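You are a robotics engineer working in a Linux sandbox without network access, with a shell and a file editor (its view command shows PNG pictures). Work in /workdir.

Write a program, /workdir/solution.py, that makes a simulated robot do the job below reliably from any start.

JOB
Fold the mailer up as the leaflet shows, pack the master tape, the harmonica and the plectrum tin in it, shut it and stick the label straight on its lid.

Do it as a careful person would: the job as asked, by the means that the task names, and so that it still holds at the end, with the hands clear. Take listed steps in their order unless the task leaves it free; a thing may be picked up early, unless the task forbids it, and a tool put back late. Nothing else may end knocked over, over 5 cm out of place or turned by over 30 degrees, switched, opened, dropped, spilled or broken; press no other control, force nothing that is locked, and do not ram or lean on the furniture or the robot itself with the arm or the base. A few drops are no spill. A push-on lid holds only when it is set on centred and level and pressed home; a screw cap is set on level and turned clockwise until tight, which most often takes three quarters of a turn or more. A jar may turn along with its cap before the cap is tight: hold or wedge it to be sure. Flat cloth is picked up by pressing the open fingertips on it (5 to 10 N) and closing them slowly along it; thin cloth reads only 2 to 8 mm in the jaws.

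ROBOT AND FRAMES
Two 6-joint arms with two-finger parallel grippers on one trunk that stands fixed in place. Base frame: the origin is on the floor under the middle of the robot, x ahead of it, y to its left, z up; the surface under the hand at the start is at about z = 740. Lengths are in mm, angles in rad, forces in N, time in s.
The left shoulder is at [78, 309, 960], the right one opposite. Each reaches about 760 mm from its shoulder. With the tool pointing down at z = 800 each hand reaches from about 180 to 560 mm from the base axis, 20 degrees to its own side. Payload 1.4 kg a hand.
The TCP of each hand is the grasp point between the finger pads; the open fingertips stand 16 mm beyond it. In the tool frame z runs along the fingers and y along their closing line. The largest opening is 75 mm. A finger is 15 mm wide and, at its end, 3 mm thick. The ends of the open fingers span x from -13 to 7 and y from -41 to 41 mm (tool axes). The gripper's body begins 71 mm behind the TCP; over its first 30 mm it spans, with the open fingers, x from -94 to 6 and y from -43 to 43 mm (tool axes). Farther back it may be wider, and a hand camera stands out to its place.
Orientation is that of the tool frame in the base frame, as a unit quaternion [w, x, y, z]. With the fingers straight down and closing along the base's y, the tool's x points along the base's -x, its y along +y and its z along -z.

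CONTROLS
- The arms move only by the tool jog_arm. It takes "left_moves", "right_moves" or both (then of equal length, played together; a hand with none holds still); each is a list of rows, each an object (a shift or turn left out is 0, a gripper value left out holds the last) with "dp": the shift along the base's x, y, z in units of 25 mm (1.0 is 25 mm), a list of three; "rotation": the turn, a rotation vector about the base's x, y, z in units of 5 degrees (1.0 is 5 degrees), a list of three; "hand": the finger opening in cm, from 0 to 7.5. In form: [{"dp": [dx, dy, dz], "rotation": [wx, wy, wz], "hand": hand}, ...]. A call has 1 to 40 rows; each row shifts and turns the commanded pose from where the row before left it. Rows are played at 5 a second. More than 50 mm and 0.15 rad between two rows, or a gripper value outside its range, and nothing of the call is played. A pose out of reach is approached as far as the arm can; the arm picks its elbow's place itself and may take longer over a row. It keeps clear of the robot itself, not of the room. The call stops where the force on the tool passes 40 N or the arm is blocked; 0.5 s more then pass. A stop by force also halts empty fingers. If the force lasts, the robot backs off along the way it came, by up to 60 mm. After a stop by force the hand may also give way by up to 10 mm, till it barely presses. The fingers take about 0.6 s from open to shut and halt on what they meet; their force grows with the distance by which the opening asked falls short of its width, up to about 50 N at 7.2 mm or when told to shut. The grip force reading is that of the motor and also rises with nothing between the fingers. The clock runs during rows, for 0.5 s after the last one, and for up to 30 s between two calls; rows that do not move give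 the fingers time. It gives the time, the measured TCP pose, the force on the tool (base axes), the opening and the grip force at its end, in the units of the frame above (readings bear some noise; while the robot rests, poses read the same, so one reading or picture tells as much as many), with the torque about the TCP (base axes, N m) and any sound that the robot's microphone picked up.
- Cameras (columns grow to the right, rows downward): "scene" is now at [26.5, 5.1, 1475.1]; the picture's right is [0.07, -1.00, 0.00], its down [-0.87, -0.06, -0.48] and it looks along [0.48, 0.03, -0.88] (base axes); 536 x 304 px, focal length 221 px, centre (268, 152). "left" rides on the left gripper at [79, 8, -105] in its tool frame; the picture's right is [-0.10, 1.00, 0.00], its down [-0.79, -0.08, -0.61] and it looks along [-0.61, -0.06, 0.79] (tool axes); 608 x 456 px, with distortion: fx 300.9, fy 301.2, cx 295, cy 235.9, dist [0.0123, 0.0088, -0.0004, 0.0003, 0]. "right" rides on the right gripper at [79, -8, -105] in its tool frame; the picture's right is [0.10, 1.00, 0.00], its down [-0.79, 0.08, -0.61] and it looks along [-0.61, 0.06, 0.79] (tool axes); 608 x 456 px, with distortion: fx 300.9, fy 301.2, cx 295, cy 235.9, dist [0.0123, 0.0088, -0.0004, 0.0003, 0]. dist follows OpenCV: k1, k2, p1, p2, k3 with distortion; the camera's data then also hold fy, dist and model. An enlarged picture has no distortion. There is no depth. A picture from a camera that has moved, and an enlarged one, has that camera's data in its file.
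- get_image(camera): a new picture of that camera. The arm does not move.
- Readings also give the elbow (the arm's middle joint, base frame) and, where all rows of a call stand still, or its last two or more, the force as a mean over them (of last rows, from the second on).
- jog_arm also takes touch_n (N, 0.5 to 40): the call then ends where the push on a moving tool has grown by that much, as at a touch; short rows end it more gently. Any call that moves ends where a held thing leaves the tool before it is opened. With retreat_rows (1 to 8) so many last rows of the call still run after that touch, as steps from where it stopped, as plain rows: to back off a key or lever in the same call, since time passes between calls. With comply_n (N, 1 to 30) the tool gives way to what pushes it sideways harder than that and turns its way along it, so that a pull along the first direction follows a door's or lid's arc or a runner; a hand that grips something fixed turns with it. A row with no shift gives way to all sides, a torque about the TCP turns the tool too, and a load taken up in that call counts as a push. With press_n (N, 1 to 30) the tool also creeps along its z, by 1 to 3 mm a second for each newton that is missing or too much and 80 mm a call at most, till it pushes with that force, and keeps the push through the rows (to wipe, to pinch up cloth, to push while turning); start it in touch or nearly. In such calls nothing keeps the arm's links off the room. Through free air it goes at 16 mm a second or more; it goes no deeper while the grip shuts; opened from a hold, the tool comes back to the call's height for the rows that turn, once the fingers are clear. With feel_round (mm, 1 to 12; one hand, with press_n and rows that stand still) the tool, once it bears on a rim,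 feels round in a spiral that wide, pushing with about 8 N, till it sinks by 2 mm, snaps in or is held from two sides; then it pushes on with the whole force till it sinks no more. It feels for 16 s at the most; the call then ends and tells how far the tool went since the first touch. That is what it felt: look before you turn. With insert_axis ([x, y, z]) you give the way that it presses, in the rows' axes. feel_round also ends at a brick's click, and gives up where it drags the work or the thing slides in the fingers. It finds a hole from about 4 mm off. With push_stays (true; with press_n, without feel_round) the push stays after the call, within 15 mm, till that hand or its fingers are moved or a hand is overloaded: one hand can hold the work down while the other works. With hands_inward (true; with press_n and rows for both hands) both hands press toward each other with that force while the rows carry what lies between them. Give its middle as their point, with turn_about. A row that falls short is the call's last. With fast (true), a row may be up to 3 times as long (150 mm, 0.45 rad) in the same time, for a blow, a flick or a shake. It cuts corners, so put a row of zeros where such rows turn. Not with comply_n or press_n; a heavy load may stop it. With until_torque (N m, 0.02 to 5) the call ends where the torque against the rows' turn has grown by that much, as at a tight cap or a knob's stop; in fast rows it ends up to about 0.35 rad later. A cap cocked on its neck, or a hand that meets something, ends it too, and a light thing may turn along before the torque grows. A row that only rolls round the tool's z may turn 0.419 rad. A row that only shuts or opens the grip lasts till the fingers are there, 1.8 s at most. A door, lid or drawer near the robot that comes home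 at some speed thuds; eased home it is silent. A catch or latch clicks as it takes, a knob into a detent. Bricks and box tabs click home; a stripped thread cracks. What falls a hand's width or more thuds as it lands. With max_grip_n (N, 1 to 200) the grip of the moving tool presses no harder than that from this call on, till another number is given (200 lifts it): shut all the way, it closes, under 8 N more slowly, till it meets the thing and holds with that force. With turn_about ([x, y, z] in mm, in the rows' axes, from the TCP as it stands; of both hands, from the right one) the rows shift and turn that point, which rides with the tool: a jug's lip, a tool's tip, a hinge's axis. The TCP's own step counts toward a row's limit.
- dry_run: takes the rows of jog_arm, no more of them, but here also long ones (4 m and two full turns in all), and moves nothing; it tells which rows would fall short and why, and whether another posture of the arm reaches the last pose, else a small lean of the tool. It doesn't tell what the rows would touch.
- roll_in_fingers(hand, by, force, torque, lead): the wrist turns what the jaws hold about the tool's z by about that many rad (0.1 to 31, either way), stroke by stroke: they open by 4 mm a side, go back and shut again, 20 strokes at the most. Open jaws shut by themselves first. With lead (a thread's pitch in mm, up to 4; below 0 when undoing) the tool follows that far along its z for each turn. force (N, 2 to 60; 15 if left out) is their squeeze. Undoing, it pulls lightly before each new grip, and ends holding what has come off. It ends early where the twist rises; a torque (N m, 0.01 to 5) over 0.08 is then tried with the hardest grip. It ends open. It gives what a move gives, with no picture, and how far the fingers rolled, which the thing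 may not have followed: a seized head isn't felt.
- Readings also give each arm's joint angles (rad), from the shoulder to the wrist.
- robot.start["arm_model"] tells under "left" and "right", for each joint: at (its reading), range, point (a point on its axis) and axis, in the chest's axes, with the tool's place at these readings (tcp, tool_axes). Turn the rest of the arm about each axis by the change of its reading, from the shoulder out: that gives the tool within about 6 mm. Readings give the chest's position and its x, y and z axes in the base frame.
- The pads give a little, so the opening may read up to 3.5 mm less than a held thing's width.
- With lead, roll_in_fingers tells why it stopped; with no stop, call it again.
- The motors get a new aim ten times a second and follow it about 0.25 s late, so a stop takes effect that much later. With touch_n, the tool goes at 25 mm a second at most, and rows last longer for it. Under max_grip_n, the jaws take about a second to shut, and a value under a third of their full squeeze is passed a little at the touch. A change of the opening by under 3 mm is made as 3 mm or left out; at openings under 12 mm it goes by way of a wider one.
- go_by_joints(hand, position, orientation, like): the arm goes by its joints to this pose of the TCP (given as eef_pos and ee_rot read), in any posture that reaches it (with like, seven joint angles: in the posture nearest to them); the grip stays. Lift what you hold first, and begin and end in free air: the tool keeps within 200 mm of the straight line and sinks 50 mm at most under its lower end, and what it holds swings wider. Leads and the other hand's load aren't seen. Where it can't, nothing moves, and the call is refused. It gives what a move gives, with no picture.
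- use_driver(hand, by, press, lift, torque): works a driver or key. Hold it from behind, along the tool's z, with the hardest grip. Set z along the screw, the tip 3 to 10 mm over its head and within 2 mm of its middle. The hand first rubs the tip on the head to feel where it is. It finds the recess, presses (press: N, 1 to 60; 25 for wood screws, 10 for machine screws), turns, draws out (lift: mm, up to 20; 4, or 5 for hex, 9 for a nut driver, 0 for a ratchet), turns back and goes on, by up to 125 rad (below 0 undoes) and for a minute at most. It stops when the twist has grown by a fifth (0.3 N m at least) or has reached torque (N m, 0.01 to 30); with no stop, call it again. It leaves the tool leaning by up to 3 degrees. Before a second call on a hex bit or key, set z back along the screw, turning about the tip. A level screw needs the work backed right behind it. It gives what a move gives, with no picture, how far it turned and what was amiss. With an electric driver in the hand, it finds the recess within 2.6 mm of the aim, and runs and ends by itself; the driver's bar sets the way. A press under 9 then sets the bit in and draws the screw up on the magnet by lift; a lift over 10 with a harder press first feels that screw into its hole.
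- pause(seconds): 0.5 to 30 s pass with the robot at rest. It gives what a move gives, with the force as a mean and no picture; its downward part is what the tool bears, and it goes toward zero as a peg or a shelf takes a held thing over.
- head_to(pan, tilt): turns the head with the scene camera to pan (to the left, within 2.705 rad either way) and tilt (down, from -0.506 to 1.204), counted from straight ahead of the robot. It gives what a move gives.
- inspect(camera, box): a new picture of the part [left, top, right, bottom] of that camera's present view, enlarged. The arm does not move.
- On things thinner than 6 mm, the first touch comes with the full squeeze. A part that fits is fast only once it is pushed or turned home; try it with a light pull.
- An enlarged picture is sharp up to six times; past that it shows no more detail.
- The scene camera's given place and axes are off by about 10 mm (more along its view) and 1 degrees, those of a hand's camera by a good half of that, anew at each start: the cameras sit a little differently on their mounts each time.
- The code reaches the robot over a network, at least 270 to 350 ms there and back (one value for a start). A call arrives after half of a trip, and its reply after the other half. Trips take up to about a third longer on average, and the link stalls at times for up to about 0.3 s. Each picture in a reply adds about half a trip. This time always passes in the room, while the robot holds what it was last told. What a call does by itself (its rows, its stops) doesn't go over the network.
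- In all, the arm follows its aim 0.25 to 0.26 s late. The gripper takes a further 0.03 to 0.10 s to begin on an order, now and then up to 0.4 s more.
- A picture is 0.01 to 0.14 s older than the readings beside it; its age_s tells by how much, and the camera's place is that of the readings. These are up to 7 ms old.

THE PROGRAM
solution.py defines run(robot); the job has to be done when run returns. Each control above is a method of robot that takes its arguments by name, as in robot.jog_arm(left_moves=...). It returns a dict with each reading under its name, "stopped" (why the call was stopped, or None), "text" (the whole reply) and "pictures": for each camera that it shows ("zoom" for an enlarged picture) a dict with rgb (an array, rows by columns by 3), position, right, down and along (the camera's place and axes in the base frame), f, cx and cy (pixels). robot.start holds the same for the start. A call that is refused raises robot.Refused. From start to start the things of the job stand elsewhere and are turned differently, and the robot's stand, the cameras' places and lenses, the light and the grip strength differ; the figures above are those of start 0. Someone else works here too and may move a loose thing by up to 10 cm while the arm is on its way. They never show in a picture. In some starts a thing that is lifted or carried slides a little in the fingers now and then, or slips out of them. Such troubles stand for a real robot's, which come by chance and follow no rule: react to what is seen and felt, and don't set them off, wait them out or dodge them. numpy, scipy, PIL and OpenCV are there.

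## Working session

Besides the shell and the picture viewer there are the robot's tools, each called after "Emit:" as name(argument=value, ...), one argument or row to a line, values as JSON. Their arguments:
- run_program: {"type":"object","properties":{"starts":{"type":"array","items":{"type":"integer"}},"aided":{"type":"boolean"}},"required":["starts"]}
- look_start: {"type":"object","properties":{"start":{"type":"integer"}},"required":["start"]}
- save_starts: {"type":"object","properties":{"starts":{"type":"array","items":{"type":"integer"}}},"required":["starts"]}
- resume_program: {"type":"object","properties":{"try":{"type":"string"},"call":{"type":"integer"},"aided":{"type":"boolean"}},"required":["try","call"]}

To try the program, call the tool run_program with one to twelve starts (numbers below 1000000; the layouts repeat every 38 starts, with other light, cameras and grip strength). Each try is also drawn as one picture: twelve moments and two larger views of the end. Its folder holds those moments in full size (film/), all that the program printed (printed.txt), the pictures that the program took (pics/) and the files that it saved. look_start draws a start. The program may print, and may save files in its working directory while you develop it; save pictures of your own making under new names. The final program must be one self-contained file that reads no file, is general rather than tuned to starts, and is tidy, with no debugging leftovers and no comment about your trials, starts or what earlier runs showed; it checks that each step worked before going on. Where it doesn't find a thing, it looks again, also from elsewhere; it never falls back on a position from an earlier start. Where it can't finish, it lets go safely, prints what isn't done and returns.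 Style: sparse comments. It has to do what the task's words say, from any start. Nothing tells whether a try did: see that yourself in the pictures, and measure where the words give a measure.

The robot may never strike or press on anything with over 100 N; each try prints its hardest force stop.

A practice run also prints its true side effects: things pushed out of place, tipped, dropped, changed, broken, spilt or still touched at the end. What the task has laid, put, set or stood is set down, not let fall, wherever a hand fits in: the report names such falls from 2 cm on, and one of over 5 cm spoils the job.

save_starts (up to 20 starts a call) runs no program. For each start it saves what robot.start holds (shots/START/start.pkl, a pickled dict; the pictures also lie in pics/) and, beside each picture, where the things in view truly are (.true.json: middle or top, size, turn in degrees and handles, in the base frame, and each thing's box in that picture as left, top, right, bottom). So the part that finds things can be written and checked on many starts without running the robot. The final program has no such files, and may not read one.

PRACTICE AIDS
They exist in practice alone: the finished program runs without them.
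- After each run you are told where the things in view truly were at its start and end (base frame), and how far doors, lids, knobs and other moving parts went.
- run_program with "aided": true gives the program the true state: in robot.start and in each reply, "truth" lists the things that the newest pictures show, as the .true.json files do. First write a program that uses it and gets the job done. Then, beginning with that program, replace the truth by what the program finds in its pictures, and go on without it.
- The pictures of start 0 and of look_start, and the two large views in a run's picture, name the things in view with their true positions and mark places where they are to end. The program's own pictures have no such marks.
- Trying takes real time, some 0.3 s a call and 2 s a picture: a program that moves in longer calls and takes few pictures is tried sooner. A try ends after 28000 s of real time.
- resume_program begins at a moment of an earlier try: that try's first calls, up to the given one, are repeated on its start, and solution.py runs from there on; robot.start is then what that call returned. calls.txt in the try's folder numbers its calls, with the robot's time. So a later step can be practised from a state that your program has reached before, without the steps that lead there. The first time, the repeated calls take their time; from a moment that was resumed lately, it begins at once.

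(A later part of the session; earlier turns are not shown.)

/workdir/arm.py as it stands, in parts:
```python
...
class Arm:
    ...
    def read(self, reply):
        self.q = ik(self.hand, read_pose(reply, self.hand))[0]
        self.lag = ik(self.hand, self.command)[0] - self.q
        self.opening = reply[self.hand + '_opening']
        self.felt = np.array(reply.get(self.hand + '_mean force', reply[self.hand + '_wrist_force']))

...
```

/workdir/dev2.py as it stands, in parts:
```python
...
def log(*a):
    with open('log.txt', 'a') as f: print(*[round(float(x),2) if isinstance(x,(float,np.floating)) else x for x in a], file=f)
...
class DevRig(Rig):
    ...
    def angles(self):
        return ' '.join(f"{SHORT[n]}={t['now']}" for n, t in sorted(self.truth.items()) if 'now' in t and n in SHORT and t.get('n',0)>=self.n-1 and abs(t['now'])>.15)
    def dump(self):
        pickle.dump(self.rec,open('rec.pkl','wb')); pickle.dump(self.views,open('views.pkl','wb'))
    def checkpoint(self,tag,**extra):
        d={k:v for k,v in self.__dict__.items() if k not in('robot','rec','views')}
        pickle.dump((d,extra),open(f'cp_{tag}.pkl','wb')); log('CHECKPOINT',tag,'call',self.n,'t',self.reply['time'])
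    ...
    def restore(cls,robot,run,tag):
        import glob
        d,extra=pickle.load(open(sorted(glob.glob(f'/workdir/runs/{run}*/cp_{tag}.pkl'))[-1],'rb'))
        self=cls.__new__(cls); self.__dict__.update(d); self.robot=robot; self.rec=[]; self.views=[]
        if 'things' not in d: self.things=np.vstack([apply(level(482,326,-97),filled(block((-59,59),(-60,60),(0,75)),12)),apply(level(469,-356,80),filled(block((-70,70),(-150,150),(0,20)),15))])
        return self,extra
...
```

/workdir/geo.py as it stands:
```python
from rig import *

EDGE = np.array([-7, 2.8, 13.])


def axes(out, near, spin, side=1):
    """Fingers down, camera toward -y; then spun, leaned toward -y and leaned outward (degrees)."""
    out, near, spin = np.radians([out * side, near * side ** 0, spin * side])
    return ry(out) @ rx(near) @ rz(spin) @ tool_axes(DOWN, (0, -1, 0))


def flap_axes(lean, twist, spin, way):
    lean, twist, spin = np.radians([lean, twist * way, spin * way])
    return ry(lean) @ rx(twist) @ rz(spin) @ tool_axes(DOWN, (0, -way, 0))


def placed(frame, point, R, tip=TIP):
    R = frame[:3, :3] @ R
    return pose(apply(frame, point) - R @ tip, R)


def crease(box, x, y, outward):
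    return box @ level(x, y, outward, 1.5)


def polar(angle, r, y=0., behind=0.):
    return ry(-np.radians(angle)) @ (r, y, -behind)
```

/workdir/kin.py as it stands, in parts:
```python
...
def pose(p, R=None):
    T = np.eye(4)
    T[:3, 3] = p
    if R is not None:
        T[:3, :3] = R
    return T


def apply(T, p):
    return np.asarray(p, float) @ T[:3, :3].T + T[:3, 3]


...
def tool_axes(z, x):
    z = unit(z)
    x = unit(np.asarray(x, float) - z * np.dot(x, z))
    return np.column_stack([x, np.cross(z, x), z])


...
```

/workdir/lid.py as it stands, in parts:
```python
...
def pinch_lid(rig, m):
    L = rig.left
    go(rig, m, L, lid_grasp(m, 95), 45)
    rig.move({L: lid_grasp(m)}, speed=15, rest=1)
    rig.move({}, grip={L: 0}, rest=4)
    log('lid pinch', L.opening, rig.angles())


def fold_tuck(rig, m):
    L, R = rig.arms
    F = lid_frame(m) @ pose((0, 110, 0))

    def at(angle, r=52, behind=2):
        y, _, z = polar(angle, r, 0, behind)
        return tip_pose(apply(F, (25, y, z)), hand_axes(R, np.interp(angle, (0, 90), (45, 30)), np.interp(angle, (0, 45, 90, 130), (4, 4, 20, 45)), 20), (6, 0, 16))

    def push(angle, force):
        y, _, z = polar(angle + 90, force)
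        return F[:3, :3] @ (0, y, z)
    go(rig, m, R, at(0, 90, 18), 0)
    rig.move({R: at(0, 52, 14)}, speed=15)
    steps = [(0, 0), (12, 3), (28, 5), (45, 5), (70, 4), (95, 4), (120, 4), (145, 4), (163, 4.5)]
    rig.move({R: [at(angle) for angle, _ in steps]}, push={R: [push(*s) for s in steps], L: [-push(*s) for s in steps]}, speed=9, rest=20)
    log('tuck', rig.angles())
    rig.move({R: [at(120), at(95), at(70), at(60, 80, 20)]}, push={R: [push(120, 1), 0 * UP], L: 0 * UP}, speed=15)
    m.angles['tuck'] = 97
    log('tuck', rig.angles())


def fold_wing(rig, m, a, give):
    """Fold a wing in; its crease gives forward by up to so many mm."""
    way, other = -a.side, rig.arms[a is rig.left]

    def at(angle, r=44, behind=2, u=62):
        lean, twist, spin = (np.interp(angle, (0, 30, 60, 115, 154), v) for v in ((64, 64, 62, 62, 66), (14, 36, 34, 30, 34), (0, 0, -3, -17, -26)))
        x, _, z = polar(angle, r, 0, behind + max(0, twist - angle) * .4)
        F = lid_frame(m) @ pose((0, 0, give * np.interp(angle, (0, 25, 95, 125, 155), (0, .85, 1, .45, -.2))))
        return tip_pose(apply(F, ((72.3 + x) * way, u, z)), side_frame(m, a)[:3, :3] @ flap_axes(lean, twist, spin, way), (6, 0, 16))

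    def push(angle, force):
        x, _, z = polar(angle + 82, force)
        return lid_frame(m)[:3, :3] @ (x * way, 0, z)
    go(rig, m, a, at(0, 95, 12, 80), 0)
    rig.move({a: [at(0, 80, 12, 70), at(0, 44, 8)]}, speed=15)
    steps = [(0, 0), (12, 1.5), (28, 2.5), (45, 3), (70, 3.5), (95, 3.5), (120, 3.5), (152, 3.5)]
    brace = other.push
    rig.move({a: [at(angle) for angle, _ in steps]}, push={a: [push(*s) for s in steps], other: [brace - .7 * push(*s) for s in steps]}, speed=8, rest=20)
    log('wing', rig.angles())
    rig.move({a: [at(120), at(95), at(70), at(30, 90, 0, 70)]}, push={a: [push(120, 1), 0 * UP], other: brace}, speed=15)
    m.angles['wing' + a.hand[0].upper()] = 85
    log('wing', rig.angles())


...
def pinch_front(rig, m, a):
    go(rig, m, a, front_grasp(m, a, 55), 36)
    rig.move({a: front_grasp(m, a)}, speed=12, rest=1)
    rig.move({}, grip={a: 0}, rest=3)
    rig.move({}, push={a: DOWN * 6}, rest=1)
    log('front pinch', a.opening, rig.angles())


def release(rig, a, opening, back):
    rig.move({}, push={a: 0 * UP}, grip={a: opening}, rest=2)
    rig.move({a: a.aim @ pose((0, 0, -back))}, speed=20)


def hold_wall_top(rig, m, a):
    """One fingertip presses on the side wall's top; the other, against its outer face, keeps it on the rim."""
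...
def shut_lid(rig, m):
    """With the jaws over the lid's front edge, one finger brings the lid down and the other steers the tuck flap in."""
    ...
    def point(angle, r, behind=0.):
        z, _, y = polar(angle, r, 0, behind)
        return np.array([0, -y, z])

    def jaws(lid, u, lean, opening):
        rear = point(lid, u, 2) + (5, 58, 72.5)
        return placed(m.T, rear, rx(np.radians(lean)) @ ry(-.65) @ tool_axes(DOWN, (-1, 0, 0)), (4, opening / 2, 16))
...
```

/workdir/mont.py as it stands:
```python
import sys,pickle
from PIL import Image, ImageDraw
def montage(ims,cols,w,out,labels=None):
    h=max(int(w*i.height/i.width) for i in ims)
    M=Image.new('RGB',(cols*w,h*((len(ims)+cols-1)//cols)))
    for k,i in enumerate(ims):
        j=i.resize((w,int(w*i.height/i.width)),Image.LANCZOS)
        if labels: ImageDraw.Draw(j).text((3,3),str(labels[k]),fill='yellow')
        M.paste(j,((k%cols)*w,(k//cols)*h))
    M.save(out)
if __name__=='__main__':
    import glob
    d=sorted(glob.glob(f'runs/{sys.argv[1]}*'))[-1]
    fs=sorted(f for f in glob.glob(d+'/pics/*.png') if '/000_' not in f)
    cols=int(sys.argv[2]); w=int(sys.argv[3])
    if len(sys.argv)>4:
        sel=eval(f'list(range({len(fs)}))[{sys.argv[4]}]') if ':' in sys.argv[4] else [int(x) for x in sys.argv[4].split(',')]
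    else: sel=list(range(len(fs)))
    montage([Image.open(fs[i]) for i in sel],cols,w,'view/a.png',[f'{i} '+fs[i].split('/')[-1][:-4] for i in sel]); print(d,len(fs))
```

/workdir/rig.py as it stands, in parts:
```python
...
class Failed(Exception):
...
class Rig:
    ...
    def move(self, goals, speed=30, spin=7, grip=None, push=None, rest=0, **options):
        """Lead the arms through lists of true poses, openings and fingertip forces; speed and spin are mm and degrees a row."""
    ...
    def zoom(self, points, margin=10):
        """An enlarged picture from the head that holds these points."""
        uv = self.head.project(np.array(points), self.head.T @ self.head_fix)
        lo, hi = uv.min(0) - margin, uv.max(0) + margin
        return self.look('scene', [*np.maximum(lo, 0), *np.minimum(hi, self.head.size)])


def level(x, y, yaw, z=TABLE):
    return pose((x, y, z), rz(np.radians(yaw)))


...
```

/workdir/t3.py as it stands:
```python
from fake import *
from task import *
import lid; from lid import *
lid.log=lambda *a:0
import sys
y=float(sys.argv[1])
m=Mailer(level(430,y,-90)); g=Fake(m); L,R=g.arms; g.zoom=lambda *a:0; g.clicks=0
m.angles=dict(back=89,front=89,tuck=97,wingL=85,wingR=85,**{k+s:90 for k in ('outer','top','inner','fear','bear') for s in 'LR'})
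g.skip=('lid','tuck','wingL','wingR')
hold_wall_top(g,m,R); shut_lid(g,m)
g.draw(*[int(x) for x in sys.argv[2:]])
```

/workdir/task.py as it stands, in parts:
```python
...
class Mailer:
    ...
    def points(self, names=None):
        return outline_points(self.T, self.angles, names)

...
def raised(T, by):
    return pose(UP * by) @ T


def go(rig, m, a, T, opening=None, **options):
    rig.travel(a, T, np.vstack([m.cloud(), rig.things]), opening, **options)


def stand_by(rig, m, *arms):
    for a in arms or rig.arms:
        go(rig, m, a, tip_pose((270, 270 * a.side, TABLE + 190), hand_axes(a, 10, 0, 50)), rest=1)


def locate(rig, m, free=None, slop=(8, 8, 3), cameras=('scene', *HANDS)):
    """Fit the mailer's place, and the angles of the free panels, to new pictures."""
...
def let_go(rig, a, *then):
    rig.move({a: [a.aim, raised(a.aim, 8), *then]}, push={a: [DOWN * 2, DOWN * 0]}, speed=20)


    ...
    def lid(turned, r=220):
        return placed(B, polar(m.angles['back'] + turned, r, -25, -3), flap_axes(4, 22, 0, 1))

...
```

```bash
cd /workdir; python3 - <<'E'
s=open('lid.py').read()
s=s.replace("(0, .85, 1, .45, -.2)","(0, .85, 1, .3, -.8)").replace("(120, 3.5), (152, 3.5)]","(120, 3.5), (140, 3.5), (158, 3.5)]")
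open('lid.py','w').write(s)
E
cat > solution.py <<'E'
import sys
sys.path.insert(0,'/workdir')
from dev2 import *
import task, lid
from lid import *
task.log=lid.log=log
def run(robot):
    g,e=DevRig.restore(robot,'042','wings'); L,R=g.arms; m=e['m']; m.angles.update(wingL=0,lid=-1)
    try:
        pinch_front(g,m,R); fold_wing(g,m,L,13); stand_by(g,m,L); release(g,R,36,55); g.zoom(m.points()); log(g.angles())
        g.checkpoint('wings',m=m)
        hold_wall_top(g,m,R); shut_lid(g,m); let_go(g,R,raised(R.aim,50)); stand_by(g,m); g.zoom(m.points()); log(g.angles())
        g.checkpoint('shut',m=m)
    finally: g.dump()
E
cat > lg.sh <<'E'
#!/bin/bash
d=$(ls -d runs/${1}* | tail -1); echo $d; grep -v ^travel $d/log.txt | sed -E 's/ (fear|bear|outer|top|inner)[LR]=[-0-9.]+//g'
E
chmod +x lg.sh; cat runs/046*/log.txt | head -20 | cut -c1-200; ls runs/046*
```

```text
travel right (0, 1) 2 276 [50, 15]
front pinch 2.4 back=89.4 front=89.0 fearL=89.5 innerL=91.2 topL=88.3 fearR=89.5 innerR=97.5 wingR=92.1 outerR=89.7 topR=81.8
travel left (0, 1) 2 566 [50, 40]
(0, 0) [-41.3  54.9  -6.6] [-44.   62.   -7.6] [ 2.9 -0.3 -0.8] R [-3.7 -3.7 -4.3] [420.0, -99.0, 743.0] -95.0 1 back=89.5 front=89.0 fearL=89.5 wingL=-1.3 topL=88.2 fearR=89.5 innerR=97.5 wingR=92.1 
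(12, 1.5) [-45.2  56.4  11.5] [-44.4  62.    7.8] [ 3.1  1.2 -1.3] R [-3.5 -4.  -4.1] [419.0, -99.0, 743.0] -95.0 2 back=90.2 front=89.7 wingL=6.5 outerL=89.6 topL=88.2 fearR=89.5 innerR=97.5 wingR=92
(28, 2.3) [-41.2  54.5  32.4] [-41.2  62.   26.7] [ 3.   1.9 -1.1] R [-3.6 -4.1 -4.2] [419.0, -100.0, 744.0] -95.0 2 front=90.3 innerL=91.2 wingL=25.6 outerL=89.6 topL=88.2 fearR=89.5 innerR=97.5 wing
(45, 2.8) [-31.2  53.2  47.2] [-33.1  62.   39.9] [ 3.5  1.1 -1.6] R [-3.7 -3.9 -4.1] [419.0, -100.0, 744.0] -95.0 2 front=90.5 innerL=91.2 wingL=44.4 outerL=89.6 topL=88.2 fearR=89.5 innerR=97.5 wing
(58, 3.2) [-20.6  59.6  52.9] [-26.   62.   46.5] [ 3.   1.3 -1.9] R [-3.5 -3.7 -3.9] [419.0, -99.0, 744.0] -94.0 3 front=90.7 innerL=91.2 wingL=56.6 outerL=89.6 topL=88.2 fearR=89.5 innerR=97.5 wingR
(70, 3.5) [-12.1  59.9  58.5] [-18.2  62.   51.1] [0.2 2.9 0.2] R [-3.1 -3.6 -3.7] [419.0, -99.0, 744.0] -94.0 3 front=90.7 innerL=91.2 wingL=70.6 outerL=89.6 topL=88.2 fearR=89.5 innerR=97.6 wingR=92
(82, 3.5) [-5.7 63.7 55.6] [-9.8 62.  53.9] [-1.2  3.2  1.1] R [-3.5 -3.7 -4. ] [419.0, -99.0, 744.0] -95.0 3 front=90.7 wingL=77.6 outerL=89.6 topL=88.2 lid=3.8 fearR=89.5 innerR=97.6 outerR=89.7 top
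(95, 3.5) [ 6.1 62.4 58.9] [-0.3 62.  55. ] [-1.9  3.2  1. ] R [-3.7 -3.5 -3.9] [419.0, -100.0, 744.0] -95.0 2 front=90.1 innerL=91.2 wingL=94.7 topL=88.2 lid=1.1 fearR=89.5 innerR=97.6 outerR=89.7 to
(120, 3.5) [20.9 61.3 45. ] [17.3 62.  44.5] [-2.4  3.   1.1] R [-6.4 -3.1 -4.7] [417.0, -100.0, 742.0] -96.0 0 front=88.9 innerL=91.2 wingL=114.0 topL=88.2 lid=-1.6 fearR=89.5 innerR=97.6 outerR=89.7
(146, 3.5) [30.5 59.7 22.4] [31.7 62.  26.1] [-3.4  3.8  1.9] R [-6.3 -3.  -3.5] [417.0, -100.0, 742.0] -96.0 0 front=88.8 innerL=91.3 wingL=134.2 topL=88.1 lid=-7.0 fearR=89.5 innerR=97.7 outerR=89.6
travel left (0, 1) 2 584 [50, 50]
travel right (0, 1) 2 276 [15, 50]
locate [ 422.7 -101.1] -94.77 {'lid': 1, 'tuck': 94, 'wingL': 90, 'wingR': 93} moved [ 1.7 -7.1 -1.4] sd [1.7 1.9 0.3 0.4 6.4 7.1 1. ] 325 460
0.71 {'name': 'mailer', 'centre': [417.0, -100.0, 741.0], 'size': [166.0, 113.0, 3.0], 'yaw': -95.0, 'tilt': 0, 'foot_top_z': [740.0, 743.0], 'n': 284} front=89.0 lid=-1.0 fearR=89.5 innerR=97.7 wingR
CHECKPOINT wings call 284 t 692.3
calls.txt
cp_wings.pkl
film
film.png
log.txt
pics
printed.txt
rec.pkl
solution.py
views.pkl
```

Emit:
resume_program(
  try="042_start21",
  call=252,
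  aided=true,
)

```text
start 21: the program ran to its end; ended at 737 s after 43 calls; force stops 0; side effects: none; picture: runs/048_start21/film.png
truly, at the start (base frame, mm): mailer middle [402.0, -11.0, 741.0], turned -102.0 degrees; master tape middle [550.0, -368.0, 752.0], turned 83.0 degrees; mailer inside top [406.0, -12.0, 743.0], turned -102.0 degrees; harmonica middle [455.0, -352.0, 753.0], turned 76.0 degrees; plectrum tin middle [369.0, -336.0, 752.0], turned 86.0 degrees; label middle [439.0, 334.0, 815.0], turned -97.0 degrees; label feeder middle [476.0, 329.0, 777.0], turned -97.0 degrees; mailer left inner wall middle [443.0, 181.0, 741.0], turned to 0.0 degrees (shut 90.0, open 0.0); purple post tray middle [463.0, -353.0, 746.0], turned 80.0 degrees; mailer left wall top middle [435.0, 144.0, 741.0], turned to 0.0 degrees (shut 90.0, open 0.0); mailer left front ear middle [335.0, 111.0, 741.0], turned to -0.0 degrees (shut 90.0, open 0.0); mailer left outer wall middle [427.0, 106.0, 741.0], turned to -0.0 degrees (shut 90.0, open 0.0); mailer right inner wall middle [362.0, -203.0, 741.0], turned to 0.0 degrees (shut 90.0, open 0.0); mailer front wall middle [313.0, 8.0, 741.0], turned to 0.0 degrees (shut 90.0, open 0.0); mailer left back ear middle [513.0, 74.0, 741.0], turned to 0.0 degrees (shut 90.0, open 0.0)
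truly, at the end (base frame, mm): mailer middle [415.0, -97.0, 741.0], turned -95.0 degrees; master tape middle [551.0, -372.0, 752.0], turned 85.0 degrees; harmonica middle [456.0, -358.0, 753.0], turned 78.0 degrees; plectrum tin middle [370.0, -345.0, 752.0], turned 88.0 degrees; label middle [439.0, 334.0, 815.0], turned -97.0 degrees; mailer right wall top middle [408.0, -177.0, 813.0], turned to 81.8 degrees (shut 90.0, open 0.0); mailer right lid wing middle [403.0, -168.0, 808.0], turned to 92.0 degrees (shut 90.0, open 0.0); mailer right outer wall middle [408.0, -180.0, 777.0], turned to 89.7 degrees (shut 90.0, open 0.0); mailer tuck flap middle [364.0, -93.0, 821.0], turned to 105.1 degrees (shut 90.0, open 0.0); mailer right inner wall middle [408.0, -173.0, 779.0], turned to 97.6 degrees (shut 90.0, open 0.0); mailer lid middle [419.0, -97.0, 833.0], turned to 67.3 degrees (shut 90.0, open 0.0); mailer front wall middle [358.0, -92.0, 777.0], turned to 89.4 degrees (shut 90.0, open 0.0); label feeder middle [476.0, 329.0, 777.0], turned -97.0 degrees; purple post tray middle [464.0, -359.0, 746.0], turned 82.0 degrees; mailer back wall middle [470.0, -102.0, 777.0], turned to 91.0 degrees (shut 90.0, open 0.0); mailer left lid wing middle [415.0, -29.0, 809.0], turned to 99.9 degrees (shut 90.0, open 0.0)
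truly, parts that move: mailer left inner wall turns from 90 (shut) to 0 (open) degrees: 0 at the start, 0 to 91.3 on the way, 91.3 at the end; mailer left wall top turns from 90 (shut) to 0 (open) degrees: 0 at the start, 0 to 88.3 on the way, 87.9 at the end; mailer left front ear turns from 90 (shut) to 0 (open) degrees: -0 at the start, -0 to 89.5 on the way, 89.5 at the end; mailer left outer wall turns from 90 (shut) to 0 (open) degrees: -0 at the start, -0 to -0 on the way, -0 at the end; mailer right inner wall turns from 90 (shut) to 0 (open) degrees: 0 at the start, 0 to 97.8 on the way, 97.6 at the end; mailer front wall turns from 90 (shut) to 0 (open) degrees: 0 at the start, 0 to 89.5 on the way, 89.4 at the end; mailer left back ear turns from 90 (shut) to 0 (open) degrees: 0 at the start, 0 to 0 on the way, 0 at the end; mailer right wall top turns from 90 (shut) to 0 (open) degrees: 81.9 at the start, 81.5 to 81.9 on the way, 81.8 at the end
```

```bash
cd /workdir; ./lg.sh; python3 mont.py $(ls runs | tail -1) 4 400 -12:
```

```text
runs/048_start21
front pinch 2.4 back=89.4 front=89.0 wingR=92.1
wing back=86.9 front=88.4 wingL=172.0 lid=-9.1 tuck=98.6
wing back=89.0 front=88.8 wingL=100.2 lid=-9.1 wingR=92.1 tuck=98.6
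back=89.2 front=88.9 wingL=100.2 lid=-1.0 wingR=92.1 tuck=98.6
CHECKPOINT wings call 265 t 678.1
top back=89.2 front=89.1 wingL=100.1 lid=-1.0 wingR=92.1 tuck=98.5
(0, 84, 12, 75, 0) 74.9 [-0.1 -0.9 -0.2] back=89.3 front=89.3 wingL=100.1 lid=0.5 wingR=92.0 tuck=98.7
(15, 82, 10, 75, 3) 74.9 [ -6.7   2.  -12.3] back=91.1 front=89.3 wingL=100.0 lid=12.0 wingR=92.0 tuck=98.6
(30, 78, 10, 75, 3.5) 74.9 [-3.6  3.  -6.7] back=91.1 front=89.4 wingL=100.0 lid=24.3 wingR=92.0 tuck=98.5
(52, 74, 16, 75, 3) 74.9 [-4.6  3.8 -4.1] front=89.4 wingL=100.0 lid=48.3 wingR=92.0 tuck=98.2
(52, 74, 16, 40, 2.5) 52.1 [-6.9  1.8 -6.3] front=89.5 wingL=100.0 lid=46.6 wingR=92.0 tuck=114.4
(60, 73, 21, 40, 2.3) 52.1 [-5.6  1.8 -3.4] front=89.5 wingL=100.0 lid=52.4 wingR=92.0 tuck=114.4
(70, 76, 25, 40, 2.3) 49.3 [-1.3  1.2 -1.4] front=89.5 wingL=100.0 lid=61.8 wingR=92.0 tuck=114.4
(71, 78, 22, 75, 2.5) 74.9 [ 2.5  1.6 -3.1] front=89.5 wingL=100.0 lid=66.2 wingR=92.0 tuck=105.6
(80, 88, 8, 75, 3) 74.9 [ 5.4  2.2 -4.1] front=89.5 wingL=99.9 lid=78.0 wingR=92.0 tuck=99.8
(90, 96, 0, 75, 5) 74.9 [11.   3.  -6.2] front=89.4 wingL=99.9 lid=91.5 wingR=92.0 tuck=97.3
front=89.4 lid=91.5 wingR=92.0 tuck=97.3
back=91.1 front=89.4 wingL=99.9 lid=68.0 wingR=92.0 tuck=104.9
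front=89.4 lid=67.3 wingR=92.0 tuck=105.1
CHECKPOINT shut call 295 t 736.3
runs/048_start21 13
```

View /workdir/view/a.png

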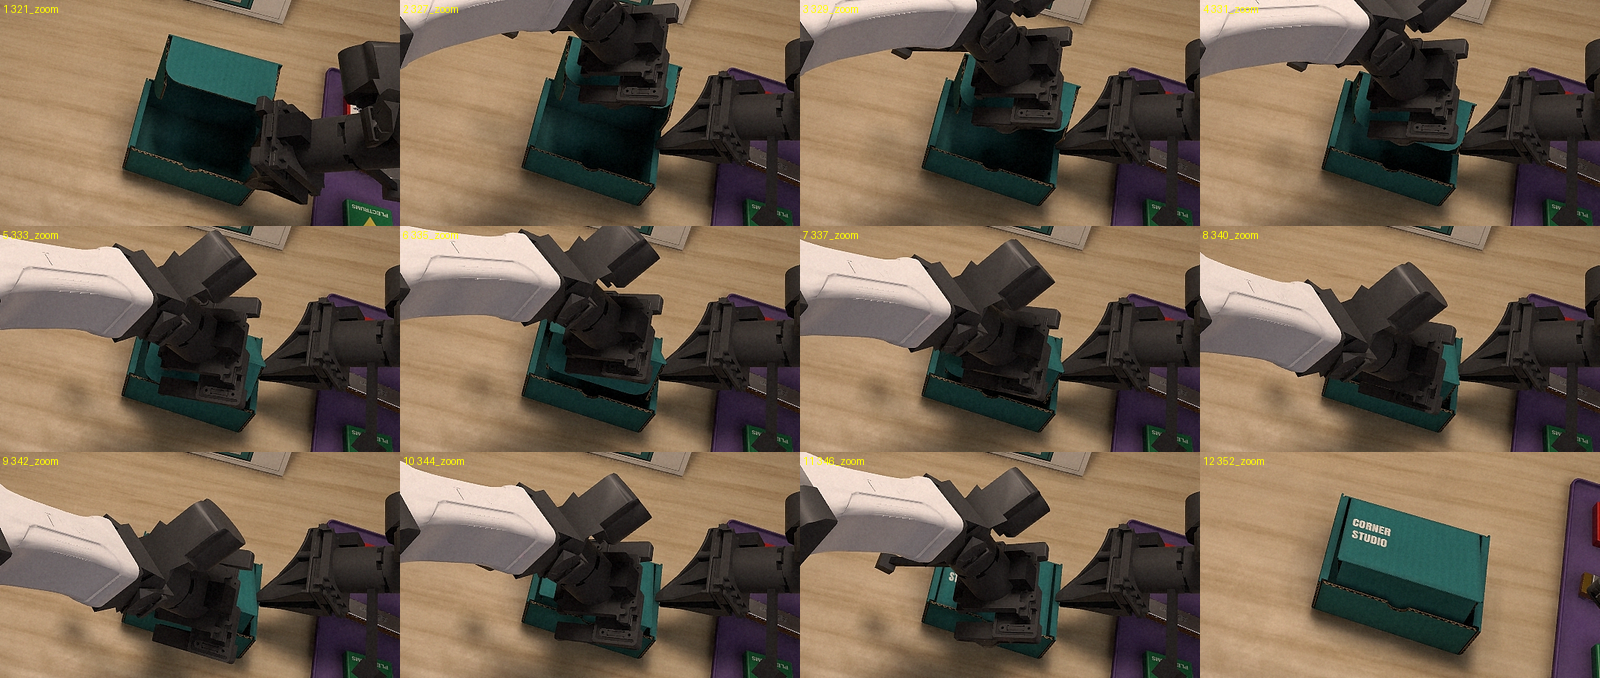

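```bash
cd /workdir
python3 - <<'E'
s=open('lid.py').read()
s=s.replace("(95, 4), (120, 4), (145, 4), (163, 4.5)]","(90, 4), (108, 4)]")
s=s.replace("rig.move({R: [at(120), at(95), at(70), at(60, 80, 20)]}, push={R: [push(120, 1), 0 * UP], L: 0 * UP}, speed=15)\n    m.angles['tuck'] = 97","rig.move({R: [at(85), at(60), at(45), at(35, 80, 20)]}, push={R: [push(85, 1), 0 * UP], L: 0 * UP}, speed=15)\n    m.angles['tuck'] = 61")
i=s.index("    def jaws(lid")
s=s[:i]+'''    def jaws(tip, lean, y):
        return placed(m.T, tip + (5, 58, 72.5), rx(np.radians(lean)) @ ry(-.7) @ tool_axes(DOWN, (-1, 0, 0)), (5, y, 16))

    def on_tuck(lid, tuck, lean, opening, r=42):
        push = point(lid + tuck + 90, .07 * max(tuck - 61, 0)) + point(lid + 90, np.interp(lid, (25, 45), (0, 1.5)))
        return jaws(point(lid, 110) + point(lid + tuck, r, 2), lean, -opening / 2), opening, push * (opening > 60) + point(lid + 90, 2.5) * (opening < 60)

    def on_lid(lid, u, lean, opening, force):
        return jaws(point(lid, u, 2), lean, opening / 2), opening, point(lid + 90, force)
    steps = [on_tuck(0, 40, 0, 75), on_tuck(0, 61, 0, 75), on_tuck(14, 70, 0, 75), on_tuck(25, 80, 0, 75), on_tuck(32, 92, 3, 75), on_tuck(40, 100, 8, 56, 40),
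             on_lid(49, 72, 16, 44, 2.5), on_lid(60, 73, 21, 44, 2.3), on_lid(70, 76, 25, 44, 2.3), on_lid(71, 78, 22, 75, 2.5), on_lid(80, 88, 8, 75, 4), on_lid(90, 96, 0, 75, 6)]
    go(rig, m, L, pose(m.T[:3, :3] @ (-20, 0, 20)) @ steps[0][0], 75)
    for T, opening, push in steps:
        rig.move({L: T}, grip={L: [opening]}, push={L: m.T[:3, :3] @ push}, speed=8, spin=4, rest=3, max_grip_n=7)
        log(opening, L.opening, apply(L.at, TIP) - apply(L.aim, TIP), rig.angles()); rig.zoom(m.points())
    rig.move({}, push={L: DOWN * 9}, rest=25); log(rig.angles())
    m.angles['lid'] = 90
    let_go(rig, L, raised(L.aim, 70)); log(rig.angles())
    rig.move({}, grip={L: 0}, rest=20, max_grip_n=200); log(rig.angles())
'''
s=s.replace("(0, .85, 1, .3, -.8)","(0, .85, 1, .3, -.6)").replace("(140, 3.5), (158, 3.5)]","(140, 3.5), (152, 3.5)]")
open('lid.py','w').write(s)
E
cat runs/042*/solution.py; python3 t3.py -93
```

```text
import sys
sys.path.insert(0,'/workdir')
from dev2 import *
import task, lid
from lid import *
task.log=lid.log=log
def run(robot):
    g,e=DevRig.restore(robot,'040','open'); L,R=g.arms; m=e['m']
    try:
        pinch_lid(g,m)
        fold_tuck(g,m)
        fold_wing(g,m,R,0)
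        pinch_front(g,m,R); release(g,L,45,95)
        fold_wing(g,m,L,15); release(g,R,36,55); stand_by(g,m)
        log(locate(g,m,dict(lid=8,tuck=8,wingL=8,wingR=8),cameras=('scene',)), g.truth['mailer'],g.angles())
        g.checkpoint('wings',m=m)
        hold_wall_top(g,m,R); shut_lid(g,m); let_go(g,R,raised(R.aim,50)); stand_by(g,m); g.zoom(m.points()); log(g.angles())
    finally: g.dump()
travel right (0, 1) 2 441 [50, 31]
travel left (0, 1) 2 906 [50, 50]
3 shut_lid 120 ljoint 0 wp11 j3
4 shut_lid 122 ljoint -12 wp0 j2
5 shut_lid 122 ljoint -10 wp0 j2
6 shut_lid 122 ljoint -1 wp0 j2Traceback (most recent call last):
  File "/workdir/t3.py", line 11, in <module>
    g.draw(*[int(x) for x in sys.argv[2:]])
    ~~~~~~^^^^^^^^^^^^^^^^^^^^^^^^^^^^^^^^^
  File "/workdir/fake.py", line 48, in draw
    def draw(s,*ks): cv2.imwrite('view/a.png',np.vstack([render(*s.states[k]) for k in ks]))
                                              ~~~~~~~~~^^^^^^^^^^^^^^^^^^^^^^^^^^^^^^^^^^^^
    return _nx.concatenate(arrs, 0, dtype=dtype, casting=casting)
           ~~~~~~~~~~~~~~~^^^^^^^^^^^^^^^^^^^^^^^^^^^^^^^^^^^^^^^
ValueError: need at least one array to concatenate
```

```bash
cd /workdir; cat > t5.py <<'E'
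from lid import *
np.set_printoptions(precision=0,suppress=True,linewidth=200)
def point(angle, r, behind=0.):
    z, _, y = polar(angle, r, 0, behind); return np.array([0, -y, z])
for x,y in((430,-93),(430,-50),(430,0)):
  m=Mailer(level(x,y,-90))
  for lid,tuck in((0,40),(0,61),(25,80)):
    print(x,y,lid,tuck)
    for X in (5,-25):
      for lean in(0,10,20,30):
        o=[]
        for out in(30,40,50,60):
            T=placed(m.T,point(lid,110)+point(lid+tuck,42,2)+(X,58,72.5),rx(np.radians(lean))@ry(-np.radians(out))@tool_axes(DOWN,(-1,0,0)),(5,-37.5,16))
            q,mg=ik('left',T); o.append(round(np.degrees(mg)))
        print('  ',X,lean,o,end='')
      print()
E
python3 t5.py
```

```text
430 -93 0 40
   5 0 [-27, -12, 14, 40]   5 10 [-12, 11, 40, 45]   5 20 [16, 41, 56, 50]   5 30 [44, 58, 64, 54]
   -25 0 [-19, -6, 28, 38]   -25 10 [-5, 29, 48, 43]   -25 20 [33, 48, 57, 47]   -25 30 [51, 62, 62, 51]
430 -93 0 61
   5 0 [-21, -6, 29, 40]   5 10 [-6, 28, 48, 45]   5 20 [29, 48, 60, 50]   5 30 [50, 63, 65, 55]
   -25 0 [-13, 0, 39, 39]   -25 10 [10, 37, 52, 43]   -25 20 [39, 52, 58, 48]   -25 30 [55, 63, 63, 52]
430 -93 25 80
   5 0 [22, 42, 51, 43]   5 10 [39, 54, 57, 48]   5 20 [52, 66, 63, 53]   5 30 [65, 69, 68, 59]
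   -25 0 [28, 44, 49, 41]   -25 10 [42, 56, 55, 46]   -25 20 [55, 68, 61, 51]   -25 30 [68, 67, 65, 56]
430 -50 0 40
   5 0 [-16, -4, 32, 37]   5 10 [-2, 33, 48, 42]   5 20 [36, 49, 56, 46]   5 30 [52, 62, 61, 50]
   -25 0 [-10, 13, 33, 35]   -25 10 [19, 35, 48, 39]   -25 20 [39, 50, 54, 43]   -25 30 [54, 59, 59, 47]
430 -50 0 61
   5 0 [-10, 16, 39, 38]   5 10 [21, 38, 52, 42]   5 20 [40, 53, 57, 46]   5 30 [56, 62, 62, 51]
   -25 0 [-4, 23, 39, 36]   -25 10 [26, 40, 50, 40]   -25 20 [43, 54, 54, 44]   -25 30 [58, 60, 59, 48]
430 -50 25 80
   5 0 [29, 44, 48, 40]   5 10 [43, 56, 54, 45]   5 20 [56, 68, 60, 49]   5 30 [68, 66, 63, 54]
   -25 0 [32, 44, 46, 37]   -25 10 [45, 57, 52, 42]   -25 20 [58, 66, 57, 46]   -25 30 [65, 63, 58, 51]
430 0 0 40
   5 0 [-7, 16, 33, 34]   5 10 [22, 35, 47, 38]   5 20 [40, 50, 52, 42]   5 30 [55, 58, 57, 45]
   -25 0 [-2, 18, 31, 32]   -25 10 [25, 35, 46, 36]   -25 20 [41, 50, 50, 39]   -25 30 [56, 55, 54, 42]
430 0 0 61
   5 0 [0, 24, 38, 34]   5 10 [28, 40, 48, 38]   5 20 [44, 54, 53, 42]   5 30 [59, 58, 57, 46]
   -25 0 [10, 24, 36, 33]   -25 10 [30, 40, 46, 36]   -25 20 [45, 54, 50, 39]   -25 30 [58, 56, 55, 42]
430 0 25 80
   5 0 [33, 44, 45, 36]   5 10 [46, 57, 50, 40]   5 20 [59, 64, 55, 44]   5 30 [64, 62, 56, 49]
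   -25 0 [33, 43, 44, 34]   -25 10 [47, 56, 48, 37]   -25 20 [59, 61, 53, 41]   -25 30 [61, 57, 52, 45]
```

```bash
cd /workdir; python3 - <<'E'
s=open('lid.py').read()
s=s.replace("on_tuck(0, 40, 0, 75), on_tuck(0, 61, 0, 75), on_tuck(14, 70, 0, 75), on_tuck(25, 80, 0, 75), on_tuck(32, 92, 3, 75)","on_tuck(0, 40, 22, 75), on_tuck(0, 61, 16, 75), on_tuck(14, 70, 10, 75), on_tuck(25, 80, 5, 75), on_tuck(32, 92, 4, 75)")
open('lid.py','w').write(s)
E
cat > solution.py <<'E'
import sys
sys.path.insert(0,'/workdir')
from dev2 import *
import task, lid
from lid import *
task.log=lid.log=log
def run(robot):
    g,e=DevRig.restore(robot,'040','open'); L,R=g.arms; m=e['m']
    try:
        pinch_lid(g,m)
        fold_tuck(g,m)
        fold_wing(g,m,R,0)
        pinch_front(g,m,R); release(g,L,45,95)
        fold_wing(g,m,L,13); release(g,R,36,55); stand_by(g,m)
        log(locate(g,m,dict(lid=8,tuck=8),cameras=('scene',)), g.truth['mailer'],g.angles())
        g.checkpoint('wings',m=m)
        hold_wall_top(g,m,R); shut_lid(g,m); let_go(g,R,raised(R.aim,50)); stand_by(g,m); g.zoom(m.points()); log(g.angles())
        g.checkpoint('shut',m=m)
    finally: g.dump()
E
```

```text
(no output)
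```

Emit:
resume_program(
  try="040_start21",
  call=224,
  aided=true,
)

```text
start 21: the program ran to its end; ended at 714 s after 63 calls; force stops 0; side effects: post box flap is still touched; post box left side is still touched; picture: runs/049_start21/film.png
truly, at the start (base frame, mm): mailer middle [402.0, -11.0, 741.0], turned -102.0 degrees; master tape middle [550.0, -368.0, 752.0], turned 83.0 degrees; mailer inside top [406.0, -12.0, 743.0], turned -102.0 degrees; harmonica middle [455.0, -352.0, 753.0], turned 76.0 degrees; plectrum tin middle [369.0, -336.0, 752.0], turned 86.0 degrees; label middle [439.0, 334.0, 815.0], turned -97.0 degrees; label feeder middle [476.0, 329.0, 777.0], turned -97.0 degrees; mailer left inner wall middle [443.0, 181.0, 741.0], turned to 0.0 degrees (shut 90.0, open 0.0); purple post tray middle [463.0, -353.0, 746.0], turned 80.0 degrees; mailer left wall top middle [435.0, 144.0, 741.0], turned to 0.0 degrees (shut 90.0, open 0.0); mailer left front ear middle [335.0, 111.0, 741.0], turned to -0.0 degrees (shut 90.0, open 0.0); mailer left outer wall middle [427.0, 106.0, 741.0], turned to -0.0 degrees (shut 90.0, open 0.0); mailer right inner wall middle [362.0, -203.0, 741.0], turned to 0.0 degrees (shut 90.0, open 0.0); mailer front wall middle [313.0, 8.0, 741.0], turned to 0.0 degrees (shut 90.0, open 0.0); mailer left back ear middle [513.0, 74.0, 741.0], turned to 0.0 degrees (shut 90.0, open 0.0)
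truly, at the end (base frame, mm): mailer middle [250.0, 344.0, 786.0], turned -54.0 degrees; master tape middle [551.0, -372.0, 752.0], turned 85.0 degrees; mailer inside top [253.0, 345.0, 787.0], turned -54.0 degrees; harmonica middle [456.0, -358.0, 753.0], turned 78.0 degrees; plectrum tin middle [370.0, -345.0, 752.0], turned 88.0 degrees; label middle [439.0, 334.0, 815.0], turned -97.0 degrees; mailer tuck flap middle [293.0, 259.0, 955.0], turned to -41.6 degrees (shut 90.0, open 0.0); mailer lid middle [297.0, 306.0, 890.0], turned to 31.5 degrees (shut 90.0, open 0.0); mailer left lid wing middle [238.0, 352.0, 911.0], turned to 87.4 degrees (shut 90.0, open 0.0); mailer right lid wing middle [311.0, 250.0, 841.0], turned to 93.5 degrees (shut 90.0, open 0.0); mailer left wall top middle [225.0, 369.0, 887.0], turned to 87.8 degrees (shut 90.0, open 0.0); mailer right wall top middle [306.0, 255.0, 809.0], turned to 81.6 degrees (shut 90.0, open 0.0); mailer back wall middle [304.0, 359.0, 821.0], turned to 91.1 degrees (shut 90.0, open 0.0); mailer front wall middle [210.0, 297.0, 812.0], turned to 89.6 degrees (shut 90.0, open 0.0); mailer left inner wall middle [219.0, 382.0, 855.0], turned to 91.6 degrees (shut 90.0, open 0.0); mailer right inner wall middle [297.0, 273.0, 781.0], turned to 97.7 degrees (shut 90.0, open 0.0)
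truly, parts that move: mailer left inner wall turns from 90 (shut) to 0 (open) degrees: 0 at the start, 0 to 91.6 on the way, 91.6 at the end; mailer left wall top turns from 90 (shut) to 0 (open) degrees: 0 at the start, 0 to 88.4 on the way, 87.8 at the end; mailer left front ear turns from 90 (shut) to 0 (open) degrees: -0 at the start, -0 to 89.5 on the way, 89.5 at the end; mailer left outer wall turns from 90 (shut) to 0 (open) degrees: -0 at the start, -0 to 89.6 on the way, 89.6 at the end; mailer right inner wall turns from 90 (shut) to 0 (open) degrees: 0 at the start, 0 to 97.8 on the way, 97.7 at the end; mailer front wall turns from 90 (shut) to 0 (open) degrees: 0 at the start, 0 to 89.6 on the way, 89.6 at the end; mailer left back ear turns from 90 (shut) to 0 (open) degrees: 0 at the start, 0 to 0 on the way, 0 at the end; mailer right wall top turns from 90 (shut) to 0 (open) degrees: 82.2 at the start, 81.6 to 82.2 on the way, 81.6 at the end
```

```bash
cd /workdir; ./lg.sh; python3 mont.py $(ls runs | tail -1) 5 320 -14:
```

```text
runs/049_start21
lid pinch 2.4 back=89.3 front=89.2 wingL=0.4 tuck=-1.0
tuck back=89.8 front=89.3 lid=2.3 tuck=105.2
tuck back=89.8 front=89.4 lid=0.6 tuck=60.0
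wing wingL=-0.8 lid=-0.4 wingR=162.5 tuck=60.0
wing back=89.8 wingL=-0.2 wingR=94.1 tuck=59.9
front pinch 2.4 front=88.0 wingL=0.5 lid=0.4 tuck=59.9
wing front=87.6 wingL=140.3 lid=-8.2 tuck=59.8
wing back=89.0 front=88.6 wingL=81.2 lid=-8.2 wingR=94.0 tuck=59.8
locate [ 429.6 -103.7] -94.07 {'lid': 1, 'tuck': 59} moved [ 8.5 -5.5 -1.5] sd [1.7 1.9 0.3 0.4 3.6] 335 452
0.74 {'name': 'mailer', 'centre': [424.0, -102.0, 741.0], 'size': [166.0, 113.0, 3.0], 'yaw': -94.0, 'tilt': 0, 'foot_top_z': [740.0, 743.0], 'n': 252} front=89.0 lid=-1.2 wingR=93.9 tuck=59.8
CHECKPOINT wings call 252 t 641.0
top back=89.2 front=89.2 lid=-1.2 wingR=93.9 tuck=59.8
75 74.9 [-0.1  0.6 -0.9] back=89.3 front=89.3 wingL=81.1 lid=-1.2 wingR=93.9 tuck=59.7
75 74.9 [4.1 1.3 0.4] back=89.3 front=89.3 wingL=81.1 lid=-1.0 wingR=93.9 tuck=59.7
75 74.9 [ 5.8 -0.1 -1.3] back=91.1 front=89.4 wingL=81.1 lid=9.2 wingR=93.9 tuck=75.0
75 74.9 [ 8.6 -0.2  2. ] back=91.1 front=89.4 wingL=81.1 lid=18.4 wingR=93.9 tuck=86.7
75 74.9 [ 0.6  1.5 -6.4] back=91.1 front=89.4 wingL=81.2 lid=11.6 wingR=93.9 tuck=60.0
56 64.8 [13.2  1.7  0.1] front=89.4 wingL=81.2 lid=15.0 wingR=93.9 tuck=65.7
44 59.5 [14.1  1.   8.3] front=89.4 wingL=82.8 lid=21.1 wingR=93.9 tuck=61.5
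44 58.1 [20.5 -0.2 16.8] front=89.5 wingL=85.4 lid=24.5 wingR=93.9 tuck=65.2
44 58.1 [24.8 -1.2 22.5] front=89.5 wingL=87.0 lid=29.2 wingR=93.9 tuck=66.2
75 74.9 [21.3 -1.8 15.6] front=89.5 wingL=88.3 lid=42.2 wingR=93.9 tuck=60.1
75 74.9 [40.1 -2.4 26.7] front=89.5 wingL=87.6 lid=33.0 wingR=93.9 tuck=59.6
75 75.2 [54.7 -4.6 38.6] front=89.5 wingL=86.5 lid=27.2 wingR=93.9 tuck=63.5
front=89.5 wingL=86.5 lid=26.9 wingR=93.9 tuck=67.1
front=89.5 wingL=83.1 lid=21.5 wingR=93.8 tuck=50.7
back=91.1 front=89.5 wingL=88.2 lid=38.3 wingR=93.7 tuck=-33.4
back=91.1 front=89.6 wingL=87.4 lid=31.5 wingR=93.5 tuck=-41.6
CHECKPOINT shut call 287 t 713.5
runs/049_start21 15
```

View /workdir/view/a.png

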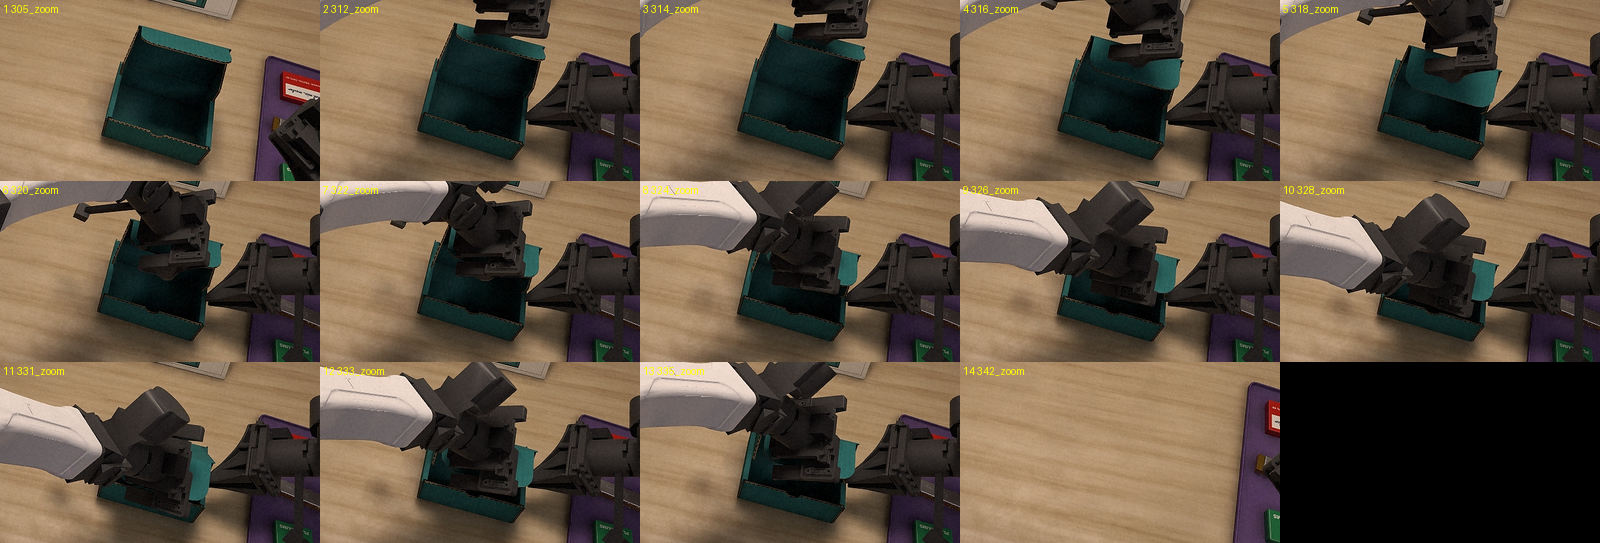

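```bash
cd /workdir; python3 - <<'E'
s=open('lid.py').read()
i=s.index("    def on_tuck(")
j=s.index("    go(rig, m, L, pose(m.T[:3, :3] @ (-20")
s=s[:i]+'''    def on_tuck(lid, tuck, lean, opening, r=35):
        push = point(lid + tuck + 90, .075 * max(tuck - 61, 0)) if opening > 60 else point(lid + 90, np.interp(lid, (17, 28), (1.5, 3.5)))
        return jaws(point(lid, 110) + point(lid + tuck, r, 2), lean, -opening / 2), opening, push

    def on_lid(lid, u, lean, opening, force):
        return jaws(point(lid, u, 2), lean, opening / 2), opening, point(lid + 90, force)
    steps = [on_tuck(0, 38, 22, 75), on_tuck(0, 61, 16, 75), on_tuck(8, 72, 10, 75), on_tuck(15, 84, 5, 75), on_tuck(17, 95, 0, 75), on_tuck(17, 106, 0, 75), on_tuck(19, 106, 0, 40),
             on_tuck(30, 110, 5, 40), on_tuck(45, 114, 13, 40), on_tuck(58, 114, 20, 40, 33), on_tuck(70, 114, 26, 40, 31),
             on_lid(72, 80, 22, 75, 2.5), on_lid(80, 86, 8, 75, 4), on_lid(90, 92, 0, 75, 6)]
'''+s[j:]
s=s.replace("rig.angles()); rig.zoom(m.points())\n","rig.angles()); rig.zoom(m.points())\n        if gap(L.at, L.aim)[0] > 22: raise Failed('lid')\n")
open('lid.py','w').write(s)
E
python3 t3.py -93 3 2>&1 | head; cat > solution.py <<'E'
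import sys
sys.path.insert(0,'/workdir')
from dev2 import *
import task, lid
from lid import *
task.log=lid.log=log
def run(robot):
    g,e=DevRig.restore(robot,'049','wings'); L,R=g.arms; m=e['m']
    try:
        hold_wall_top(g,m,R); shut_lid(g,m); let_go(g,R,raised(R.aim,50)); stand_by(g,m); g.zoom(m.points()); log(g.angles())
        g.checkpoint('shut',m=m)
    except Failed as e: log(e)
    finally: g.dump()
E
```

```text
travel right (0, 1) 2 441 [50, 31]
travel left (0, 1) 2 592 [50, 50]
```

Emit:
resume_program(
  try="049_start21",
  call=252,
  aided=true,
)

```text
start 21: the program ran to its end; ended at 685 s after 26 calls; force stops 0; side effects: post box lid is still touched; post box flap is still touched; post box right roll is still touched; picture: runs/050_start21/film.png
truly, at the start (base frame, mm): mailer middle [402.0, -11.0, 741.0], turned -102.0 degrees; master tape middle [550.0, -368.0, 752.0], turned 83.0 degrees; mailer inside top [406.0, -12.0, 743.0], turned -102.0 degrees; harmonica middle [455.0, -352.0, 753.0], turned 76.0 degrees; plectrum tin middle [369.0, -336.0, 752.0], turned 86.0 degrees; label middle [439.0, 334.0, 815.0], turned -97.0 degrees; label feeder middle [476.0, 329.0, 777.0], turned -97.0 degrees; mailer left inner wall middle [443.0, 181.0, 741.0], turned to 0.0 degrees (shut 90.0, open 0.0); purple post tray middle [463.0, -353.0, 746.0], turned 80.0 degrees; mailer left wall top middle [435.0, 144.0, 741.0], turned to 0.0 degrees (shut 90.0, open 0.0); mailer left front ear middle [335.0, 111.0, 741.0], turned to -0.0 degrees (shut 90.0, open 0.0); mailer left outer wall middle [427.0, 106.0, 741.0], turned to -0.0 degrees (shut 90.0, open 0.0); mailer right inner wall middle [362.0, -203.0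, 741.0], turned to 0.0 degrees (shut 90.0, open 0.0); mailer front wall middle [313.0, 8.0, 741.0], turned to 0.0 degrees (shut 90.0, open 0.0); mailer left back ear middle [513.0, 74.0, 741.0], turned to 0.0 degrees (shut 90.0, open 0.0)
truly, at the end (base frame, mm): mailer middle [422.0, -100.0, 741.0], turned -93.0 degrees; master tape middle [551.0, -372.0, 752.0], turned 85.0 degrees; harmonica middle [456.0, -358.0, 753.0], turned 78.0 degrees; plectrum tin middle [370.0, -345.0, 752.0], turned 88.0 degrees; label middle [439.0, 334.0, 815.0], turned -97.0 degrees; mailer right wall top middle [417.0, -180.0, 813.0], turned to 81.7 degrees (shut 90.0, open 0.0); mailer tuck flap middle [397.0, -99.0, 882.0], turned to 105.1 degrees (shut 90.0, open 0.0); mailer lid middle [448.0, -102.0, 859.0], turned to 30.8 degrees (shut 90.0, open 0.0); mailer right lid wing middle [422.0, -171.0, 845.0], turned to 93.9 degrees (shut 90.0, open 0.0); mailer right outer wall middle [417.0, -184.0, 777.0], turned to 90.2 degrees (shut 90.0, open 0.0); mailer right inner wall middle [418.0, -176.0, 778.0], turned to 97.7 degrees (shut 90.0, open 0.0); mailer right front ear middle [386.0, -179.0, 776.0], turned to 89.8 degrees (shut 90.0, open 0.0); mailer left lid wing middle [430.0, -28.0, 845.0], turned to 87.3 degrees (shut 90.0, open 0.0); mailer left wall top middle [426.0, -20.0, 813.0], turned to 88.0 degrees (shut 90.0, open 0.0); mailer front wall middle [365.0, -97.0, 777.0], turned to 89.5 degrees (shut 90.0, open 0.0); mailer back wall middle [478.0, -104.0, 777.0], turned to 91.1 degrees (shut 90.0, open 0.0)
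truly, parts that move: mailer left inner wall turns from 90 (shut) to 0 (open) degrees: 0 at the start, 0 to 91.3 on the way, 91.3 at the end; mailer left wall top turns from 90 (shut) to 0 (open) degrees: 0 at the start, 0 to 88.4 on the way, 88 at the end; mailer left front ear turns from 90 (shut) to 0 (open) degrees: -0 at the start, -0 to -0 on the way, -0 at the end; mailer left outer wall turns from 90 (shut) to 0 (open) degrees: -0 at the start, -0 to 89.6 on the way, 89.6 at the end; mailer right inner wall turns from 90 (shut) to 0 (open) degrees: 0 at the start, 0 to 97.8 on the way, 97.7 at the end; mailer front wall turns from 90 (shut) to 0 (open) degrees: 0 at the start, 0 to 89.5 on the way, 89.5 at the end; mailer left back ear turns from 90 (shut) to 0 (open) degrees: 0 at the start, 0 to 0 on the way, 0 at the end; mailer right wall top turns from 90 (shut) to 0 (open) degrees: 82.2 at the start, 81.6 to 82.2 on the way, 81.7 at the end
```

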